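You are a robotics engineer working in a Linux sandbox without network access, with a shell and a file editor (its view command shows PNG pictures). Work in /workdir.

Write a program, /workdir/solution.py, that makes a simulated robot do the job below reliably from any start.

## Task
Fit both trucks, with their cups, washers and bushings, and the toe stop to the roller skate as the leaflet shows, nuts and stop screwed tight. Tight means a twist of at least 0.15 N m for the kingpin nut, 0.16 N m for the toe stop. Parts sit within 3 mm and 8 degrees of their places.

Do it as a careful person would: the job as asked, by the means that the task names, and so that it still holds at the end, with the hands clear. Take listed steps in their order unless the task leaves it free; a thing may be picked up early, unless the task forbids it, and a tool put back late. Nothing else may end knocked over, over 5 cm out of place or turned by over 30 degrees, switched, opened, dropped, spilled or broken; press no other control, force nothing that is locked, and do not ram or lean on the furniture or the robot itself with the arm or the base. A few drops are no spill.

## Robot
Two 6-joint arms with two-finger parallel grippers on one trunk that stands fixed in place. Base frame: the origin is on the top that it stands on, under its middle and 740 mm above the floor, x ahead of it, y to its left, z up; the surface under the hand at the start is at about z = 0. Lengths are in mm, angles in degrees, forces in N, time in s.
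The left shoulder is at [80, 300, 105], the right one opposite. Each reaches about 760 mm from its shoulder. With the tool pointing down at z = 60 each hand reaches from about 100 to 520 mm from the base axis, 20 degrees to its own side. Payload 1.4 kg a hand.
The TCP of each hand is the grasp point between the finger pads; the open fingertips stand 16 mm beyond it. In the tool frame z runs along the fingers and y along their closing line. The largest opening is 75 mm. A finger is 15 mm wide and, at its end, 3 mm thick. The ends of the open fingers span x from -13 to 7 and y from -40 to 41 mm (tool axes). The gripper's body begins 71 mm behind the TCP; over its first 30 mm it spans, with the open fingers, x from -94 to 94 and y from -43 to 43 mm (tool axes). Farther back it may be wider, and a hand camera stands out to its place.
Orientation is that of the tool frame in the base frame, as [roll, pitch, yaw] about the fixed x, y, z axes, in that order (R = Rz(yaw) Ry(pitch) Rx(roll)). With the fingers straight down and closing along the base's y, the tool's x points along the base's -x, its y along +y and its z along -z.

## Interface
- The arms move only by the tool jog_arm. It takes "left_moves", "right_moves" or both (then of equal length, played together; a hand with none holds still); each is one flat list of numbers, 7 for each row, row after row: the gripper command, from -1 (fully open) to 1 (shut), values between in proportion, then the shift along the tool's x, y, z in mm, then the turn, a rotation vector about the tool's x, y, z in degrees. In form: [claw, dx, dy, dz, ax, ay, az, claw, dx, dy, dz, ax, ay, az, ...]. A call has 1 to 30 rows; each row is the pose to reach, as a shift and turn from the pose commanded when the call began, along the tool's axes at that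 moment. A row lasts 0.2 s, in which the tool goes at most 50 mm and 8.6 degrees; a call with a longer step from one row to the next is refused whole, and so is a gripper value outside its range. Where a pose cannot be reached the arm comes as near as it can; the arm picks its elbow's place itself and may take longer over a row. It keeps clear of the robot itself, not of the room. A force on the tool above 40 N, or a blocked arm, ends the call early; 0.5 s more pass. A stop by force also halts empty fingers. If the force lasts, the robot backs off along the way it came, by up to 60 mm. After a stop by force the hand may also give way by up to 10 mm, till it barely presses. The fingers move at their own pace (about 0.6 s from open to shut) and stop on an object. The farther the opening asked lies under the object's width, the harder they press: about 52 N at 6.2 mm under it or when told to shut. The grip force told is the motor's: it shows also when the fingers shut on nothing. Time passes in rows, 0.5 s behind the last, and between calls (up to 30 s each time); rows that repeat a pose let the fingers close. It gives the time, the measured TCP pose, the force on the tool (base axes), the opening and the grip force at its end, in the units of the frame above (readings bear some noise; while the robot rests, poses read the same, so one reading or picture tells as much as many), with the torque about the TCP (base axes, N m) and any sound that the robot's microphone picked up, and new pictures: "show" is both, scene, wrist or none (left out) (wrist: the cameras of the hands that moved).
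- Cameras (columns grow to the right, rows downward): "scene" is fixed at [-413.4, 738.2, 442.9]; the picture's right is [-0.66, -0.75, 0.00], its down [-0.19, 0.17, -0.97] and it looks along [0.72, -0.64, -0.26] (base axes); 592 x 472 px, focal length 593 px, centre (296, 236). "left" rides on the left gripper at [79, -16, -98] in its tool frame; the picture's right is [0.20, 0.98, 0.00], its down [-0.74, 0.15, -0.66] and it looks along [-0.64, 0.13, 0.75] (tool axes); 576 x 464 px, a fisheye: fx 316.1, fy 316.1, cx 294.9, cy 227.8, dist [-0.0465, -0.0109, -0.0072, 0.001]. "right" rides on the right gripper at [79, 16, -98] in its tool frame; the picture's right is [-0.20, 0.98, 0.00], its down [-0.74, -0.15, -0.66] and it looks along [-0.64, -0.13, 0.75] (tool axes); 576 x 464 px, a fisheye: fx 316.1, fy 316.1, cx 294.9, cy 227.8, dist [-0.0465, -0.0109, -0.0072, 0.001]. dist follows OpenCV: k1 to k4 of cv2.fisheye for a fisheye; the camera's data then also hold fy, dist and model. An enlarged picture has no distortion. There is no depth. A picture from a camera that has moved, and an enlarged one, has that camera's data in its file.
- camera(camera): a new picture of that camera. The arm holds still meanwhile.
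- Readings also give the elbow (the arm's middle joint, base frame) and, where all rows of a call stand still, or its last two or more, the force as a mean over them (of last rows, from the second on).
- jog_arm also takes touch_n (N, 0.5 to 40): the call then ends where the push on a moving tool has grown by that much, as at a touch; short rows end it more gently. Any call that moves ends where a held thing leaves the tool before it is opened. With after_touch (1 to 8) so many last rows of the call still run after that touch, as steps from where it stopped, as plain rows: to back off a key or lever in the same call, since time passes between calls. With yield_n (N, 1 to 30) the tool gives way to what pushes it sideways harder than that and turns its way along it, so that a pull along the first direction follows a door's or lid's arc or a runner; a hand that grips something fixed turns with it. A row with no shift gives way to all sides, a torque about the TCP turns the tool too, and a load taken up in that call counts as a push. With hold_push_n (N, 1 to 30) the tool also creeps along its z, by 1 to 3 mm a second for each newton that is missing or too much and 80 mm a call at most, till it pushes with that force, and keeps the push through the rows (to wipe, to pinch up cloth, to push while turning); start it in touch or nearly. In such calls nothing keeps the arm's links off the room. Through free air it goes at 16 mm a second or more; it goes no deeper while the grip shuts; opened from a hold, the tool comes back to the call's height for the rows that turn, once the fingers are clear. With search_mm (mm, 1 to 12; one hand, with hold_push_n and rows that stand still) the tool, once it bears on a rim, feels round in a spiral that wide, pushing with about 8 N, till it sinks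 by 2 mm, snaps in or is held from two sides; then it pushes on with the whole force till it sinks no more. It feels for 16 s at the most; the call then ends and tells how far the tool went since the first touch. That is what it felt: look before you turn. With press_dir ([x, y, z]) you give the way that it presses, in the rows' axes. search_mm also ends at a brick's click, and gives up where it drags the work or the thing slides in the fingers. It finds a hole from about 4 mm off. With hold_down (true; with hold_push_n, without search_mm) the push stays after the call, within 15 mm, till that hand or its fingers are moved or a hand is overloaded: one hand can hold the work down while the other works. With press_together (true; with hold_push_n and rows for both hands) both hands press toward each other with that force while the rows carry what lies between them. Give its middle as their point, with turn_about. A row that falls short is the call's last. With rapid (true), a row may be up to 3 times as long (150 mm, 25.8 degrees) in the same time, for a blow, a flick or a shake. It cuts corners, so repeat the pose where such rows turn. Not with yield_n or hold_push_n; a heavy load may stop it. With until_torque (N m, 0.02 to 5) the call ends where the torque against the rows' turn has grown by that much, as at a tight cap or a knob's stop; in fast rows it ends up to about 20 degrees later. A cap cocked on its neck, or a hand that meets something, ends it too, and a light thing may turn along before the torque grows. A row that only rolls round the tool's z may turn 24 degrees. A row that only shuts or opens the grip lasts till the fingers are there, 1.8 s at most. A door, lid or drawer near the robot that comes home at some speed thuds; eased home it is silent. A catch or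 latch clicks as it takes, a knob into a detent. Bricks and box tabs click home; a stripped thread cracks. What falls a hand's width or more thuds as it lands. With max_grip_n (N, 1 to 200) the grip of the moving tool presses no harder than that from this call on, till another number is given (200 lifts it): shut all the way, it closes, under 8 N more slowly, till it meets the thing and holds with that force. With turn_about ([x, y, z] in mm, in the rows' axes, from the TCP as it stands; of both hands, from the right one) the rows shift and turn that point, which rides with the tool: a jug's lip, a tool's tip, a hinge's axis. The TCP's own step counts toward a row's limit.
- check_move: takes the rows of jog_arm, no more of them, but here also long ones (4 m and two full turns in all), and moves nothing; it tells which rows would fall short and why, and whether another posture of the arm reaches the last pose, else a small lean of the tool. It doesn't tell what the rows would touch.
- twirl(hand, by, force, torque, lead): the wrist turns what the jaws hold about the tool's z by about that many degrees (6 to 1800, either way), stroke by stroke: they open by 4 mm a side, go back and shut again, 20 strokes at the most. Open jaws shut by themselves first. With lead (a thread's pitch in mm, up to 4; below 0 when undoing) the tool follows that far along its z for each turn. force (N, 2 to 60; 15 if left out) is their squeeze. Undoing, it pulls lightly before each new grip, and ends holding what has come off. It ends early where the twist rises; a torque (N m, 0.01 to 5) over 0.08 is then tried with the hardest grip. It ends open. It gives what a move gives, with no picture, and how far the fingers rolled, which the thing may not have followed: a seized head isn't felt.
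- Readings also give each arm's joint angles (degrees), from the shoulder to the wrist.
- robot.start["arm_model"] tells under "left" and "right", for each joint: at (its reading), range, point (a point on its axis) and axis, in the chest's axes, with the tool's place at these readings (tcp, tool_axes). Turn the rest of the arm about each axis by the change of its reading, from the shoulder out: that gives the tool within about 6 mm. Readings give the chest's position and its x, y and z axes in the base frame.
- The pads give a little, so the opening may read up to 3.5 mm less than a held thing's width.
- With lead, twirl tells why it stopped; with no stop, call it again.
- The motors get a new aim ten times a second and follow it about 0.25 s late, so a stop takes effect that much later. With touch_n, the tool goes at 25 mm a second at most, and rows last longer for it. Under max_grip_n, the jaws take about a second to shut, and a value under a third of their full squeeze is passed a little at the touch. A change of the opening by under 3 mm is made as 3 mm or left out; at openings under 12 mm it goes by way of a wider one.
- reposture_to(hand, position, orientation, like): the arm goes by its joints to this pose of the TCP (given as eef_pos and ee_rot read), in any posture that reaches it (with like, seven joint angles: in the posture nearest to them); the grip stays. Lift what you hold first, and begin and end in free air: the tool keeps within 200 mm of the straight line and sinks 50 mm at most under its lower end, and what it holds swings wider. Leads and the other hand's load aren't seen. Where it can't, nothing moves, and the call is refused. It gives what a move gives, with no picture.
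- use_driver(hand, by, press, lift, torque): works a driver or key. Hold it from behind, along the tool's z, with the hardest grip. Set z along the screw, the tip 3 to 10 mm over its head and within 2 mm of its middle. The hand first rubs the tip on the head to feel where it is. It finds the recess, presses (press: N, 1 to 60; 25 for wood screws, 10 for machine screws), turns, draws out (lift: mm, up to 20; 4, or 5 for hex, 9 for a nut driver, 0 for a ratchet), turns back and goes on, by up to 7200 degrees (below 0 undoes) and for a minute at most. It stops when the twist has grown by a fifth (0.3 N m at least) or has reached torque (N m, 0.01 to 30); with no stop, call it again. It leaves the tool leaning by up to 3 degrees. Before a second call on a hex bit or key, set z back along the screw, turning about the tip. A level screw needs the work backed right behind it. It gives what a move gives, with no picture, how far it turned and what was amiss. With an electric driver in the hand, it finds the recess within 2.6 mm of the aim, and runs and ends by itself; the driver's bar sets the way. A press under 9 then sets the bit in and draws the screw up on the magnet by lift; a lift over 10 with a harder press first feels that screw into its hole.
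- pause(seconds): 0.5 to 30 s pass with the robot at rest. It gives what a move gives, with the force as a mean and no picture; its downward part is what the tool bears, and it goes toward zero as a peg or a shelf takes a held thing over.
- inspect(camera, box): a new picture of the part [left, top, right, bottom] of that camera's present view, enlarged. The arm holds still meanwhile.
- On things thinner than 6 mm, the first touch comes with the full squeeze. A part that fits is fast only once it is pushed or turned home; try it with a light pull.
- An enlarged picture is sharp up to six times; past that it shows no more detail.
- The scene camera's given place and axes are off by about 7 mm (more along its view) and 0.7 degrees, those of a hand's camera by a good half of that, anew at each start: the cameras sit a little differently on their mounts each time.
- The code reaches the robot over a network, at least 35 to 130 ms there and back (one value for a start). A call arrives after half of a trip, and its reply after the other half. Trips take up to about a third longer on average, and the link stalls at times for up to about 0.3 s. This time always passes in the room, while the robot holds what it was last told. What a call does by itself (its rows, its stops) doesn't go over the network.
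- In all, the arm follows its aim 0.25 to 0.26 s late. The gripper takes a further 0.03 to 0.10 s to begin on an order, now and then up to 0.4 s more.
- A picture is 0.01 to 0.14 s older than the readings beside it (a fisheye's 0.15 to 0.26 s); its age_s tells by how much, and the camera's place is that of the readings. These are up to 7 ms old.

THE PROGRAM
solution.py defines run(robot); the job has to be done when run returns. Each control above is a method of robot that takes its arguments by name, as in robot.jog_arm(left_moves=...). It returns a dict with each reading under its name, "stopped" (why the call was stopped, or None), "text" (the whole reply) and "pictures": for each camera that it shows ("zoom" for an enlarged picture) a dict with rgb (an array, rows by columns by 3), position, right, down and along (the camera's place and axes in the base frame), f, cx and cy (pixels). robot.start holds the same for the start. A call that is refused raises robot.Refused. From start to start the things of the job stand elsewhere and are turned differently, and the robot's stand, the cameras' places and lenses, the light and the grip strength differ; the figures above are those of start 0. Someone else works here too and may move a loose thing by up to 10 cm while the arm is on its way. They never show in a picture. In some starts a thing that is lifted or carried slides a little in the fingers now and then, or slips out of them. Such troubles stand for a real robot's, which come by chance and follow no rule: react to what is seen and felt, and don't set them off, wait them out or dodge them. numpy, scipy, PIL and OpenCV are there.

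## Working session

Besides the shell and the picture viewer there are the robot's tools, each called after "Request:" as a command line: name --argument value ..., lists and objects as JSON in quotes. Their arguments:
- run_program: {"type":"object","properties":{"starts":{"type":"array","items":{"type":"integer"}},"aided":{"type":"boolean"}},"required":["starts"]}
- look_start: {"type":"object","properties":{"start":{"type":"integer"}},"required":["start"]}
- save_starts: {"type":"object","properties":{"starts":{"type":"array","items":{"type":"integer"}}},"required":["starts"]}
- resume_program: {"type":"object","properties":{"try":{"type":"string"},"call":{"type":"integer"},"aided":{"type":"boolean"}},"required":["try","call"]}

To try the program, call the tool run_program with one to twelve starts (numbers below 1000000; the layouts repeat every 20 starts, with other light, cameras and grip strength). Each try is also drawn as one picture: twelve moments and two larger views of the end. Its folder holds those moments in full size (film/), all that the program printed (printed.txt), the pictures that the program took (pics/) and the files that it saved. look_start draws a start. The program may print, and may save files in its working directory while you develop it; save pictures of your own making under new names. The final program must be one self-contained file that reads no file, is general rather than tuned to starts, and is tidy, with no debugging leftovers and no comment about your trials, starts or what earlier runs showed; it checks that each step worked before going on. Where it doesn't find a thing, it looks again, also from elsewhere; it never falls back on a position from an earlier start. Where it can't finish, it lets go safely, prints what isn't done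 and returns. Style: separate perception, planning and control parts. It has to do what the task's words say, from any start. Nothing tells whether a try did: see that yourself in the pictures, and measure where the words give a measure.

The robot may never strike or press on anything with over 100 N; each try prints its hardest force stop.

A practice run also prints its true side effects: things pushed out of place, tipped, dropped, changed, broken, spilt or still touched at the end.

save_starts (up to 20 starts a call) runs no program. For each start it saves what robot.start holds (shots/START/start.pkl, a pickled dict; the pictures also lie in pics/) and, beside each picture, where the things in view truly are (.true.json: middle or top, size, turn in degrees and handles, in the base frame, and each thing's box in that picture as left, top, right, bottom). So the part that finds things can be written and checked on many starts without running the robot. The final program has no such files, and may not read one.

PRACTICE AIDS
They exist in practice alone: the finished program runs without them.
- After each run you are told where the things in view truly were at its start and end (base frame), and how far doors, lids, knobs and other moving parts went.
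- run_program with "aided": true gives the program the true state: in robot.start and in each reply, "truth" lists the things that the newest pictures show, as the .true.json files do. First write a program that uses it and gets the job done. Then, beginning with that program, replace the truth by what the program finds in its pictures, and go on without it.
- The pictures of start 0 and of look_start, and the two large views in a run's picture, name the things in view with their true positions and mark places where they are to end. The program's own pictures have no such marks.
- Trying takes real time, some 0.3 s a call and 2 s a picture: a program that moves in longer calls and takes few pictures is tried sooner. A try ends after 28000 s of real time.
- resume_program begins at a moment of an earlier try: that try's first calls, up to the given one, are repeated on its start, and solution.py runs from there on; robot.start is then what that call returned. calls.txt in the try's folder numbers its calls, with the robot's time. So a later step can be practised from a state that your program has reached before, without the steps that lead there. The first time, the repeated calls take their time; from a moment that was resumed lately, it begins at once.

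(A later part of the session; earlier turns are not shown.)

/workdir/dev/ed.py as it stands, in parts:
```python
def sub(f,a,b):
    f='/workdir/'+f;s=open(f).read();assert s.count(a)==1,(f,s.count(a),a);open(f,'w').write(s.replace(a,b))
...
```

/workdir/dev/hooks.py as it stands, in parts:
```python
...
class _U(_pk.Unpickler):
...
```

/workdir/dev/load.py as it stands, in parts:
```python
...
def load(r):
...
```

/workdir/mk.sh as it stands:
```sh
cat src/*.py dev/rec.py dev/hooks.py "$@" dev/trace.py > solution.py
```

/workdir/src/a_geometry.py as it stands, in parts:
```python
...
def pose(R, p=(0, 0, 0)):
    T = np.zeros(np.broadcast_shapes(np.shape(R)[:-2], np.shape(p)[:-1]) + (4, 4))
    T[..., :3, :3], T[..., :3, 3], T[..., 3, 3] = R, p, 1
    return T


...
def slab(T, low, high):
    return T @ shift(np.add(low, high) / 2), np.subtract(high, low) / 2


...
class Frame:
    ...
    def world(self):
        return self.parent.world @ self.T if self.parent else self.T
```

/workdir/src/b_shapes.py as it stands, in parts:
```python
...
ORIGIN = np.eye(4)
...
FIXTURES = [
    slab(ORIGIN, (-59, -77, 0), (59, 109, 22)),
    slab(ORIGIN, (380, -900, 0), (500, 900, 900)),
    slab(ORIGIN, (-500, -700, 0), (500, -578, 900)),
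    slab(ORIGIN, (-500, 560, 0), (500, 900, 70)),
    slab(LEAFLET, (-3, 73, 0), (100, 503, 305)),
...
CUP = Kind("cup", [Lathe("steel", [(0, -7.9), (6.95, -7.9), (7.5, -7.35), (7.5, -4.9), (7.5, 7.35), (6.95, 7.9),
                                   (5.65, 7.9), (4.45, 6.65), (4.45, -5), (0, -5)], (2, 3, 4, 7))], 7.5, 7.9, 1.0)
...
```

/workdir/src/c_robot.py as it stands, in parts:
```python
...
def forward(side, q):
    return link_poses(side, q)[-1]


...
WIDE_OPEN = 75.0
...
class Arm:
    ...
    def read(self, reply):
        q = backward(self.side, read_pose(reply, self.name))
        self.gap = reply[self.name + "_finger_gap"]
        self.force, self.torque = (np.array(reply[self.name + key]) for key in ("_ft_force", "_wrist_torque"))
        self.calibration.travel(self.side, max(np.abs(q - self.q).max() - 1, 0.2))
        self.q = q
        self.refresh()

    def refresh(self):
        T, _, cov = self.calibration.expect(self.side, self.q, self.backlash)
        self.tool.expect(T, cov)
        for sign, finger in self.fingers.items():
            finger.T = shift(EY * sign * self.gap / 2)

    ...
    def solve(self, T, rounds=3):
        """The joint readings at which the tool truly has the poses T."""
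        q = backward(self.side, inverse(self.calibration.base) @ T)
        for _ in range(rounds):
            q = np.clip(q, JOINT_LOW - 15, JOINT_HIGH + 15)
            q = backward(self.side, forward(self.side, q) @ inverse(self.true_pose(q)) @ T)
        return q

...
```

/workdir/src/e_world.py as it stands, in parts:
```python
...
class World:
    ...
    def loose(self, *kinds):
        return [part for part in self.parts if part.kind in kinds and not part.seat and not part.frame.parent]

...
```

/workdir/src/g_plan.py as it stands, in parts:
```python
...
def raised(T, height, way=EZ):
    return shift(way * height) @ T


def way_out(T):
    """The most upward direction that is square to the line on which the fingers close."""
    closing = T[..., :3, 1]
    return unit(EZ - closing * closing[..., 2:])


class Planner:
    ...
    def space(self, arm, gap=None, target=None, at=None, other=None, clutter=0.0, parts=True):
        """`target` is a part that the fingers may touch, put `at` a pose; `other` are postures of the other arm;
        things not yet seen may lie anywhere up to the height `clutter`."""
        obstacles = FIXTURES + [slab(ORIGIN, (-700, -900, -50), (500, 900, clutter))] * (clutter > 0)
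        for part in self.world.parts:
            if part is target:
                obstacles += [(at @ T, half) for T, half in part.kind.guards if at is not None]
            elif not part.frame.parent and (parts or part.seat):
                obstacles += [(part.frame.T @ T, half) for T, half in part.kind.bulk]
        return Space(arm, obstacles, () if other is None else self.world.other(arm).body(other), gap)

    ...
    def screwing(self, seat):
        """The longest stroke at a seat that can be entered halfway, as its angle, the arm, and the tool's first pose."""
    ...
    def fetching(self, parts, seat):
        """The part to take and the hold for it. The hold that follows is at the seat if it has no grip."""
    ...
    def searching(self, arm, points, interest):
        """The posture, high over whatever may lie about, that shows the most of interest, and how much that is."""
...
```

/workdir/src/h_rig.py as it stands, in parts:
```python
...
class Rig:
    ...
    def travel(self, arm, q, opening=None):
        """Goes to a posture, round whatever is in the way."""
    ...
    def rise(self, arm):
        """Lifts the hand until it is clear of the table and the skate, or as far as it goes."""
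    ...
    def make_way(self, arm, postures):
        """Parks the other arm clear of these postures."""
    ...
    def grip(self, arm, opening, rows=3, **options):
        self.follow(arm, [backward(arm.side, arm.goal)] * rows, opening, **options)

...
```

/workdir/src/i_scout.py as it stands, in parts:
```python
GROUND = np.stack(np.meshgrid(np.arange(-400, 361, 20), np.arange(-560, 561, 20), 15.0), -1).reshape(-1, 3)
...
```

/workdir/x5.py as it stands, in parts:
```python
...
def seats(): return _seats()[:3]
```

```bash
cd /workdir && cat dev/cp.py dev/rec.py dev/hooks.py dev/ed.py v.sh; cat dev/trace.py
```

```text
exec(open('/workdir/env.py').read());exec(open('/workdir/dev/rec.py').read());exec(open('/workdir/dev/hooks.py').read())
class _R: n=0;t=0;truth=[]
Rec.me=_R()
def note(*a): print(*a)


import pickle as _pk, time as _tm, traceback as _tb, os as _os
np.set_printoptions(precision=2,suppress=True,linewidth=200)
_T0=_tm.time()
class Rec:
    me=None
    def __init__(s,robot):
        s._r=robot;s.start=robot.start;s.Refused=robot.Refused;s.n=0;s.f=open('log.pkl','wb');s.t=0;s.truth={};Rec.me=s;s.tag=None;s._put('start',{},robot.start)
    def _put(s,name,kw,r):
        if isinstance(r,dict):
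            s.t=r.get('time_s',s.t);s.truth=r.get('truth',s.truth);true_board()
            r=dict(r,pictures={c:dict(p,rgb=cv2.imencode('.png',p['rgb'],[cv2.IMWRITE_PNG_COMPRESSION,1])[1] if KEEP else (p['rgb'].shape,int(p['rgb'].astype(np.int64).sum()))) for c,p in (r.get('pictures') or {}).items()})
        _pk.dump(dict(n=s.n,name=name,kw=kw,r=r,tag=s.tag),s.f);s.f.flush()
    def __getattr__(s,name):
        def call(**kw):
            s.n+=1
            try: r=getattr(s._r,name)(**kw)
            except s.Refused as e:
                s._put(name,kw,str(e));note('REFUSED',name,e);raise
            s._put(name,kw,r);return r
        return call
KEEP=False
def note(*a):
    with open('notes.txt','a') as f: print('[%d %.0fs %.0f]'%(Rec.me.n,Rec.me.t,_tm.time()-_T0),*a,file=f)


def _ov(o):
    im=o.picture.rgb.clip(0,255).astype(np.uint8).copy();hits=getattr(o,'hits',np.ones(len(o.uv)))
    for u,a,h,w in zip(o.uv,o.along,hits,o.weight):
        if w>0: cv2.line(im,tuple(((u-a*1.2)*16).astype(int).tolist()),tuple(((u+a*1.2)*16).astype(int).tolist()),(0,255,255) if h>0.3 else (255,0,0),1,cv2.LINE_AA,4)
    return im
_fit0=Fit.__init__
def _fit1(s,*a,**k):
    _fit0(s,*a,**k);Fit.last=s
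Fit.__init__=_fit1
def snap(name):
    for i,o in enumerate(Fit.last.outlines): cv2.imwrite('ov_%04d_%s%d.jpg'%(Rec.me.n,name,i),_ov(o)[::-1,::-1,::-1])
class _P(_pk.Pickler):
    def persistent_id(s,o):
        if isinstance(o,Kind): return 'K'+o.name
        if isinstance(o,type) and globals().get(o.__name__) is o and o.__module__==Kind.__module__: return 'C'+o.__name__
        if isinstance(o,Rec): return 'R'
class _U(_pk.Unpickler):
    def persistent_load(s,i):
        if i=='R': return Rec.me
        return globals()[i[1:]] if i[0]=='C' else {k.name:k for k in (CUP,WASHER,BUSHING,NUT,STOP,TRUCK)}[i[1:]]
def checkpoint(o):
    with open('cp_%04d.pkl'%Rec.me.n,'wb') as f: _P(f).dump((Rec.me.n,o))
def restore(run,n):
    import glob
    Rec.me.n,o=_U(open(glob.glob('/workdir/runs/%03d_*/cp_%04d.pkl'%(run,n))[0],'rb')).load();return o
NAMES={'pivot cup':CUP,'cushion washer':WASHER,'yellow bushing':BUSHING,'kingpin nut':NUT,'toe stop':STOP,'skate truck':TRUCK}
BOARD=[np.zeros(3)]
def truth_near(part):
    c=apply(part.frame.world,(13.5,0,0) if part.kind is TRUCK else (0,0,0));C=[t for t in Rec.me.truth if NAMES.get(t['name']) is part.kind]
    if not C: return None
    t=min(C,key=lambda t:norm(t['centre']-BOARD[0]-c));return 'est',c,'tilt %.1f'%angle_between(part.axis,EZ),'truth',t['centre']-BOARD[0],t['tilt'],t['yaw']
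BOARDS=np.array([(318,18),(318,-82),(368,18),(368,-32),(368,68),(368,18),(368,-32),(318,118),(318,18),(368,68),(368,-82),(318,18),(368,-32),(368,-32),(368,-82),(318,-32),(318,18),(318,18),(318,-82),(268,-32)])
def true_board():
    W=[t['centre'] for t in Rec.me.truth if t['name']=='cushion washer']
    if not BOARD[0].any() and len(W)==4: BOARD[0]=np.r_[np.mean(W,0)[:2]+(95,0),0.]
    return BOARD[0]
def sub(f,a,b):
    f='/workdir/'+f;s=open(f).read();assert s.count(a)==1,(f,s.count(a),a);open(f,'w').write(s.replace(a,b))
def cut(f,a,z,b):
    f='/workdir/'+f;s=open(f).read();assert s.count(a)==1,(f,s.count(a),a);i=s.index(a);j=s.index(z,i+1) if z else len(s);open(f,'w').write(s[:i]+b+s[j:])
# v.sh RUN_start FROM TO : compact notes
awk -v a=$2 -v b=$3 '{n=substr($1,2)+0; if(n>=a&&n<=b) print}' runs/$1/notes.txt | grep -v -E "${4:- hand | found | reject }" | sed -E 's/^\[([0-9]+) [^]]*\] +/\1 /; s/ d \([^)]*\)//; s/TRUE [a-z]+/T/; s/-0([,)])/0\1/g; s/([(, ])0\./\1./g' | cut -c1-150


def _wrap(cls,name,before=None,after=None):
    f=getattr(cls,name)
    def g(s,*a,**k):
        c=before(s,*a,**k) if before else None
        r=f(s,*a,**k)
        if after: after(r,c,s,*a,**k)
        return r
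    setattr(cls,name,g)
def _v(x,n=1): return '('+','.join(('%.*f'%(n,v)) for v in np.ravel(x))+')'
def _p(part): return '%s%s t%.0f'%(part.kind.name[:3],_v(part.centre),angle_between(part.axis,EZ))
def _tr(part):
    c=apply(part.frame.world,(13.5,0,0) if part.kind is TRUCK else (0,0,0));C=[t for t in Rec.me.truth if t['name'] in NAMES]
    C=[t for t in C if NAMES[t['name']] is part.kind] if c[2]>100 else C
    if not C: return ''
    t=min(C,key=lambda t:norm(t['centre']-BOARD[0]-c));return 'TRUE %s%s t%d'%(NAMES[t['name']].name[:3],_v(t['centre']-BOARD[0]-c,0),t['tilt'])
def _board(r,c,s,*a):
    o=inverse(s.world.calibration.base)[:2,3];BOARD[0]=np.r_[BOARDS[norm(BOARDS-o).argmin()],0.];note('BOARD',_v(o),*[_v(a.camera.T[:3,3]) for a in s.world.arms])
def true_board(): pass
_wrap(World,'find_board',after=lambda r,c,s,*a:BOARD.__setitem__(0,np.r_[BOARDS[norm(BOARDS+s.calibration.origin[:2,3]).argmin()],0.]))
_wrap(Scout,'find_board',after=_board)
_wrap(World,'find_hand',lambda s,a,p:a.tool.T,lambda r,c,s,a,p:(snap('hand'),note(' hand',a.name[0],r,_v(to_twist(inverse(c)@a.tool.T)))))
_wrap(Scout,'adopt',after=lambda r,c,s,v,pl,part,sup:(cv2.imwrite('ov_%04d_id.jpg'%Rec.me.n,_ov(Outline(v,s.world.scene(part)+[(part.kind.shape,part.frame)],[part.frame]))[::-1,::-1,::-1]),note(' found' if part in s.world.parts else ' reject','%.2f'%sup,_p(part),_v(part.nut_odds,0),_tr(part))))
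_wrap(Scout,'lose',lambda s,p:note('LOSE',_p(p)))
_wrap(World,'find_part',after=lambda r,c,s,p,*a:(snap('part'),note(' part %.2f'%r,_p(p),_tr(p))))
_wrap(World,'find_skate',lambda s,a,p,sc:(a.tool.T,s.calibration.cov),lambda r,c,s,a,p,sc:(r and c[1] is s.calibration.cov) or (snap('miss'+a.name[0]),note(' WIDE',a.name[0],r,'%.2f'%Fit.last.support(s.skate),_v((a.tool.T-c[0])[:3,3]))))
_wrap(World,'find_at_skate',lambda s,p,*a:p.frame.T,lambda r,c,s,p,pics,sw,g:(snap('sk'),note(' seen',_v(list(r.values()),2),_v([Fit.last.support(s.skate,v) for v in range(len(r))],1),_p(p),'d',_v((p.frame.T-c)[:3,3]),_tr(p))))
def _learn(s,side,q,b,seen,cov):
    with open('learn.pkl','ab') as f: _pk.dump((Rec.me.n,side,q,b,seen,cov,s.expect(side,q,b)[::2],s.origin),f)
_wrap(Calibration,'learn',_learn)
def _tw(r,c,s,a,w,*x,**k):
    if any(f.name=='twist_in' for f in _tb.extract_stack()[-4:]): note(' twist',_v(a.held.centre),'lag',_v(w[-1]-a.q),'F',_v(a.force,0),'M %.2f'%a.torque[2])
_wrap(Rig,'follow',after=_tw)
_wrap(Fitter,'pick',lambda s,p,h:note('PICK',_p(p),h.arm.name,'cost %.1f lean %d w%d o%d'%(h.cost,h.grip.lean,h.grip.width,h.opening),'DETOUR '+_v(h.then.pose[:3,3],0) if h.then.grip else ''),lambda r,c,s,p,h:note(' held %.1f'%h.arm.gap,_v(to_twist(p.frame.T@h.grip.pose)),_v(p.nut_odds,0)))
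_wrap(Fitter,'let_go',lambda s,a,o:note(' letgo',_p(a.held),'F',_v(a.force,0),a.gap))
_wrap(Fitter,'stroke',after=lambda r,c,s,a,seat,T,an,f=None:note(' stroke','%.2f'%(f or 0),an,'%.0f'%-rotvec(a.tool.T[:3,:3]@T[:3,:3].T)[2],'F',_v(a.force,0),'M %.2f'%a.torque[2],a.gap))
_wrap(Fitter,'fit',lambda s,seat:(checkpoint(s),note('STEP',seat.name)))
_wrap(Fitter,'tighten',lambda s,p:(checkpoint(s),note('TIGHTEN')))
_wrap(Fitter,'nudge',lambda s,p:note('NUDGE',_p(p)))
_NT=[0]
def _trouble(s,m):
    note('TROUBLE',m,*[f.name for f in _tb.extract_stack()[-8:-1] if f.name!='g'][-4:]);_NT[0]+=1
    assert _NT[0]<18 and not _os.path.exists('/workdir/STOP'),'enough'
Trouble.__init__=_trouble
_run=run
def run(robot):
    try: _run(Rec(robot));note('END')
    except Exception: note('CRASH',_tb.format_exc()[-1200:])
```

```bash
cd /workdir && cat env.py; cat > e1.py <<'E'
exec(open('dev/ed.py').read())
sub('src/g_plan.py',"""        obstacles = FIXTURES + [slab(ORIGIN, (-700, -900, -50), (500, 900, clutter))] * (clutter > 0)
""","""        obstacles = FIXTURES + [slab(ORIGIN, (-700, -900, -50), (500, 900, clutter))] * bool(clutter)
""")
E
python3 e1.py; ls runs/017_start51/ | grep cp_; cat src/e_world.py
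```

```text
import glob as _g
for _f in sorted(_g.glob('/workdir/src/*.py'))+['/workdir/dev/viz.py','/workdir/dev/load.py','/workdir/dev/bundle.py']: exec(compile(open(_f).read(),_f,'exec'))
cp_0028.pkl
cp_0063.pkl
cp_0106.pkl
cp_0137.pkl
cp_0166.pkl
cp_0211.pkl
cp_0249.pkl
cp_0313.pkl
cp_0361.pkl
cp_0407.pkl
cp_0440.pkl
cp_0474.pkl
cp_0508.pkl
cp_0541.pkl
cp_0602.pkl
cp_0650.pkl
cp_0699.pkl
cp_0728.pkl


class Part:
    """A part that has been seen. `seat` is set once it is on the skate."""

    def __init__(self, kind, T):
        self.kind, self.frame, self.seat = kind, Frame(T), None
        self.nut_odds = 0.0

    @property
    def centre(self):
        return self.frame.world[:3, 3]

    @property
    def axis(self):
        return self.frame.world[:3, 2]

    def covers(self, place):
        spheres = self.kind.beads
        return (norm(place_beads(self.frame.world, spheres) - place) < spheres[:, 3] + 3).any()

    def attach(self, parent):
        T = self.frame.world
        self.frame.parent, self.frame.T = parent, inverse(parent.world) @ T if parent else T

    def doubt(self, tilt, spin, sideways, height):
        """Lets fits move the part by about so much, reckoned about and along the vertical."""
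        R = block_diag(*[self.frame.world[:3, :3]] * 2)
        self.frame.expect(self.frame.T, R.T @ np.diag(np.square([tilt, tilt, spin, sideways, sideways, height])) @ R)


class World:
    """All that is known of the arms and the parts."""

    def __init__(self, start):
        self.calibration = Calibration()
        self.arms = [Arm(name, start, self.calibration) for name in SIDES]
        self.bench, self.skate, self.parts = Frame(ORIGIN), Frame(ORIGIN), []

    def other(self, arm):
        return self.arms[arm is self.arms[0]]

    def loose(self, *kinds):
        return [part for part in self.parts if part.kind in kinds and not part.seat and not part.frame.parent]

    def missing(self, *kinds):
        return max(KIT[kind] - sum(part.kind is kind for part in self.parts) for kind in kinds)

    def sort_rings(self):
        """Tells nuts from bushings by their looks, and by how many of each there are."""
        rings = sorted(self.loose(NUT, BUSHING), key=lambda part: -part.nut_odds)
        nuts, bushings = (self.missing(kind) + len(self.loose(kind)) for kind in (NUT, BUSHING))
        for i, part in enumerate(rings):
            by_count = -2.5 if i >= nuts else 2.5 * (i < len(rings) - bushings)
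            part.kind = NUT if part.nut_odds + by_count > 0 else BUSHING

    def scene(self, without=None):
        return [(BENCH_SHAPE, self.bench), (SKATE_SHAPE, self.skate), *self.arms[0].scene(), *self.arms[1].scene(),
                *[(part.kind.shape, part.frame) for part in self.parts if part is not without]]

    def find_mount(self, arm, pictures, nominal):
        """Finds where the camera sits on the hand, from the fingers' outlines."""
        arm.camera.prior, arm.camera.cov = nominal, np.diag(np.square([0.25, 0.25, 0.25, 3.5, 3.5, 3.5]))
        scale = pictures[0].focal[0] / arm.lens.focal[0]
        return Fit(pictures, arm.scene(), [arm.camera], list(arm.fingers.values()), 25 * scale,
                   (int(12 * scale), 8, 4), 24, 3)

    def ground_colours(self, picture, points, scene):
        """The colours at a grid of points, and which of the points the picture shows."""
        C = picture.camera.world
        sight = points - C[:3, 3]
        seen = picture.shows(sight @ C[:3, :3]) & (norm(sight) < 520)
        seen[seen] = cast_rays(solids_of(scene), C[:3, 3], unit(sight[seen]))[0] > norm(sight[seen]) - 1
        return picture.colours(picture.sample(picture.project(points))), seen

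    def view_quality(self, arm, cameras, points):
        """How well the arm's camera would see each point from each of these poses, from 0 to 1."""
        hand = render(arm.lens, arm.camera, solids_of(arm.scene()), arm.lens.grid(8))[1]
        clear = cv2.erode(np.uint8(hand < 0), np.ones((5, 5)))
        solids, rows = solids_of([(BENCH_SHAPE[3:4] + SKATE_SHAPE[2:4], self.bench)]), []
        for C in cameras:
            sight = points - C[:3, 3]
            u, v = np.clip(arm.lens.pixels(sight @ C[:3, :3]) / 8, 0, np.array(clear.shape[::-1]) - 1).astype(int).T
            seen = arm.lens.shows(sight @ C[:3, :3], 20) & (clear[v, u] > 0)
            seen[seen] = cast_rays(solids, C[:3, 3], unit(sight[seen]))[0] > norm(sight[seen])
            rows.append(seen * ramp(norm(sight), 600, 280) * ramp(unit(sight)[:, 2], -0.2, -0.75))
        return np.array(rows)

    def find_board(self, pictures):
        """Places the robot roughly, from where the mat meets the table; gives the length of edge that shows."""
        self.calibration.origin, cell, band = ORIGIN, 5, 30
        grid = np.stack(np.meshgrid(np.arange(-100, 800, cell), np.arange(-800, 800, cell), MAT_TOP), -1)[:, :, 0]
        evidence = np.zeros(grid.shape[:2])
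        for arm, picture in pictures.items():
            arm.refresh()
            colours, seen = self.ground_colours(picture, grid, arm.scene())
            wood = likeness("wood", *colours)
            evidence += seen * (0.5 * (1 - wood + likeness("mat", *colours)) - wood)

        def total(grown):
            size = 2 * ((MAT_HALF + grown) // cell).astype(int) + 1
            return cv2.boxFilter(evidence, -1, size.tolist(), normalize=False, borderType=cv2.BORDER_CONSTANT)

        contrast = 2 * total(0) - total(-band) - total(band)
        best = np.unravel_index((contrast + 0.3 * total(0)).argmax(), contrast.shape)
        self.calibration.origin = shift(grid[best] * (-1, -1, 0))
        for arm in self.arms:
            arm.refresh()
        return contrast[best] * cell ** 2 / (2 * band)

    def find_cast(self, arm, picture):
        """Corrects the camera's colour cast from the mat."""
        grid = np.stack(np.meshgrid(*[np.arange(20 - half, half - 15, 8) for half in MAT_HALF], MAT_TOP), -1)[:, :, 0]
        (rg, gb, _), seen = self.ground_colours(picture, grid, self.scene())
        if seen.sum() > 150:
            arm.cast += np.median([rg[seen], gb[seen]], axis=1) - MAT_COLOUR

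    def find_hand(self, arm, picture):
        """Corrects the calibration from the board and the skate, if the picture confirms them."""
        doubt = np.sqrt(np.diag(arm.tool.cov))
        reach = int(np.clip(2.5 * picture.focal[0] * (norm(doubt[:3]) * DEG + norm(doubt[3:]) / 250), 10, 50))
        fit = Fit([picture], self.scene(), [arm.tool], [self.bench, self.skate], 0, (reach, 8, 4), 32, 4)
        confirmed = fit.outlines[0].hits.sum() > 25 and fit.outlines[0].hits.mean() > 0.35
        if confirmed:
            arm.learn(fit)
        for each in self.arms:
            each.refresh()
        return confirmed

    def find_part(self, part, pictures, sweep_mm):
        """Fits a loose part that is about where it is believed to be; gives the share of its edges seen."""
        scale = pictures[0].scale(part.centre)
        fit = Fit(pictures, self.scene(), [part.frame], None, sweep_mm * scale, (int(2.5 * scale + 4), 8, 4), 24, 5)
        return fit.support(part.frame)

    def find_skate(self, arm, picture, scale):
        """Fits a hand to the skate, if need be with what is on it and from far off; tells whether that worked."""
        known, fitted = self.calibration.cov, [part.frame for part in self.parts if part.seat and not part.seat.threaded]
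        for extras, sweep, reaches in (([], 6, (2,)), (fitted, 6, (2,)), (fitted, 25, (4, 2))):
            if sweep > 6:
                self.calibration.doubt(arm.side)
            arm.refresh()
            fit = Fit([picture], self.scene(), [arm.tool], [self.skate, *extras], sweep * scale,
                      (*[int(reach * scale) for reach in reaches], 8, 4), 24, 7)
            if fit.support(self.skate) > 0.36 or (extras and fit.support() > 0.28):
                return True
        self.calibration.cov = known
        arm.refresh()
        return False

    def find_at_skate(self, part, pictures, sweep_mm, guesses):
        """Fits the hands to the skate, then a part from the best of some guesses.

        Gives the share of its edges that each arm's picture confirms.
        """
        placed = [arm for arm, picture in pictures.items() if self.find_skate(arm, picture, picture.scale(part.centre))]
        arms = [arm for arm in pictures if arm in placed or (placed and arm.held is part)]
        scene, views, matches = self.scene(), [pictures[arm] for arm in arms], []
        if not views:
            return {}
        for guess in guesses:
            part.frame.expect(guess, part.frame.cov)
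            for view in views:
                scale = view.scale(part.centre)
                Fit([view], scene, [part.frame], None, sweep_mm * scale, (int(2 * scale),), 24, 7)
            support = Fit(views, scene, [part.frame], None, 0, (12, 4), 24, 7).support(part.frame)
            matches.append((support, guess, part.frame.T))
            if support > 0.5:
                break
        _, part.frame.prior, part.frame.T = max(matches, key=lambda match: match[0])
        fit = Fit(views, scene, [part.frame] + [arm.tool for arm in arms], [self.skate, part.frame], 0, (8, 4), 24, 6)
        for arm in arms:
            arm.learn(fit)
        return {arm: fit.support(part.frame, view) for view, arm in enumerate(arms)}
```

```bash
cd /workdir && export OMP_NUM_THREADS=1 OPENBLAS_NUM_THREADS=1 && cat > t5.py <<'E'
exec(open('dev/cp.py').read())
import time
n,f=_U(open('runs/017_start51/cp_0028.pkl','rb')).load()
for p in f.world.parts: p.nut_odds=0.0
def follow(arm,w,opening=None,**o):
    arm.q=np.array(w[-1]);arm.goal=forward(arm.side,arm.q);arm.refresh();print('  follow',arm.name,len(w),arm.q.round())
f.rig.follow=follow
L,R=f.world.arms
for arm in (L,R):
    t=time.time();q,g=f.planner.searching(arm,GROUND,f.scout.interest);f.rig.travel(arm,q,WIDE_OPEN);print(g,time.time()-t)
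seat=seats()[0]
part,hold=f.planner.fetching(f.world.loose(CUP),seat)
arm,T=hold.arm,hold.pose@hold.grip.pose
P=arm.solve(np.array([raised(T,hold.lift,way_out(T)),T]))
t=time.time();f.rig.make_way(arm,P);f.rig.travel(arm,P[0],hold.opening);print(time.time()-t)
f.rig.rise(arm)
print(f.planner.screwing(seats()[-1])[0])
E
python3 t5.py && sh mk.sh x5.py && cat x5.py
```

```text
  follow left 2 [ 13.  -2.  99.  77. 111. -71.]
0.19021104749558695 0.29284119606018066
  follow right 2 [-13.  22.  88.  72.  33.  74.]
0.20597502569448783 0.30103015899658203
  follow right 2 [-10.   0.  95.  75.  90.   0.]
  follow left 2 [  9.  -9. 119.  67.  43. -83.]
0.04828691482543945
114

_seats=seats
def seats(): return _seats()[:3]
```

```bash
cd /workdir && cat > x6.py <<'E'

_seats=seats
def seats(): return _seats()[:1]
E
sh mk.sh x6.py; ls STOP 2>/dev/null
```

```text
(no output)
```

Request:
run_program --starts '[60]' --aided true

```text
start 60: the program ran to its end; ended at 116 s after 70 calls; force stops 0; side effects: none; picture: runs/020_start60/film.png
truly, at the start (base frame, mm): cushion washer middle [223.0, 263.0, 23.0], turned -90.0 degrees; yellow bushing middle [180.0, 357.0, 6.0], turned -21.0 degrees; skate truck middle [394.0, 330.0, 26.0], turned -112.0 degrees; cushion washer middle [223.0, 318.0, 23.0], turned -90.0 degrees; pivot cup middle [263.0, -193.0, 20.0], turned 8.0 degrees; cushion washer middle [223.0, -227.0, 23.0], turned -90.0 degrees; yellow bushing middle [177.0, -79.0, 11.0], turned -91.0 degrees; skate truck middle [400.0, -317.0, 21.0], turned 60.0 degrees; yellow bushing middle [289.0, -229.0, 18.0], turned -14.0 degrees; cushion washer middle [223.0, -282.0, 23.0], turned -90.0 degrees; kingpin nut middle [219.0, 221.0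, 18.0], turned 142.0 degrees; kingpin nut middle [179.0, 272.0, 11.0], turned -116.0 degrees; toe stop middle [183.0, -171.0, 19.0], turned -94.0 degrees; right wheel of the rear truck middle [443.0, 304.0, 39.0], turned to -8.9 degrees (shut 0.0, open 360.0); right wheel of the front truck middle [354.0, -289.0, 40.0], turned to -16.0 degrees (shut 0.0, open 360.0); left wheel of the rear truck middle [341.0, 345.0, 39.0], turned to -8.9 degrees (shut 0.0, open 360.0)
truly, at the end (base frame, mm): pivot cup middle [318.0, 93.0, 212.0], turned 83.0 degrees; cushion washer middle [223.0, 263.0, 23.0], turned -90.0 degrees; yellow bushing middle [180.0, 357.0, 6.0], turned -21.0 degrees; skate truck middle [394.0, 330.0, 26.0], turned -112.0 degrees; yellow bushing middle [227.0, 88.0, 18.0], turned 8.0 degrees; cushion washer middle [223.0, 318.0, 23.0], turned -90.0 degrees; pivot cup middle [263.0, -193.0, 20.0], turned 8.0 degrees; cushion washer middle [223.0, -227.0, 23.0], turned -90.0 degrees; yellow bushing middle [177.0, -79.0, 11.0], turned -91.0 degrees; skate truck middle [400.0, -317.0, 21.0], turned 60.0 degrees; yellow bushing middle [289.0, -229.0, 18.0], turned -14.0 degrees; cushion washer middle [223.0, -282.0, 23.0], turned -90.0 degrees; kingpin nut middle [219.0, 221.0, 18.0], turned 142.0 degrees; kingpin nut middle [179.0, 272.0, 11.0], turned -116.0 degrees; toe stop middle [183.0, -171.0, 19.0], turned -94.0 degrees; left wheel of the rear truck middle [341.0, 346.0, 39.0], turned to -8.9 degrees (shut 0.0, open 360.0)
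truly, parts that move: right wheel of the rear truck turns from 0 (shut) to 360 (open) degrees: -8.9 at the start, -8.9 to -8.9 on the way, -8.9 at the end; right wheel of the front truck turns from 0 (shut) to 360 (open) degrees: -16 at the start, -16.1 to -16 on the way, -16.1 at the end; left wheel of the rear truck turns from 0 (shut) to 360 (open) degrees: -8.9 at the start, -8.9 to -8.9 on the way, -8.9 at the end; left wheel of the front truck turns from 0 (shut) to 360 (open) degrees: -38.6 at the start, -38.6 to -38.6 on the way, -38.6 at the end
All parts are fitted and tight.
```

```bash
cd /workdir && sh mk.sh
```

```text
(no output)
```

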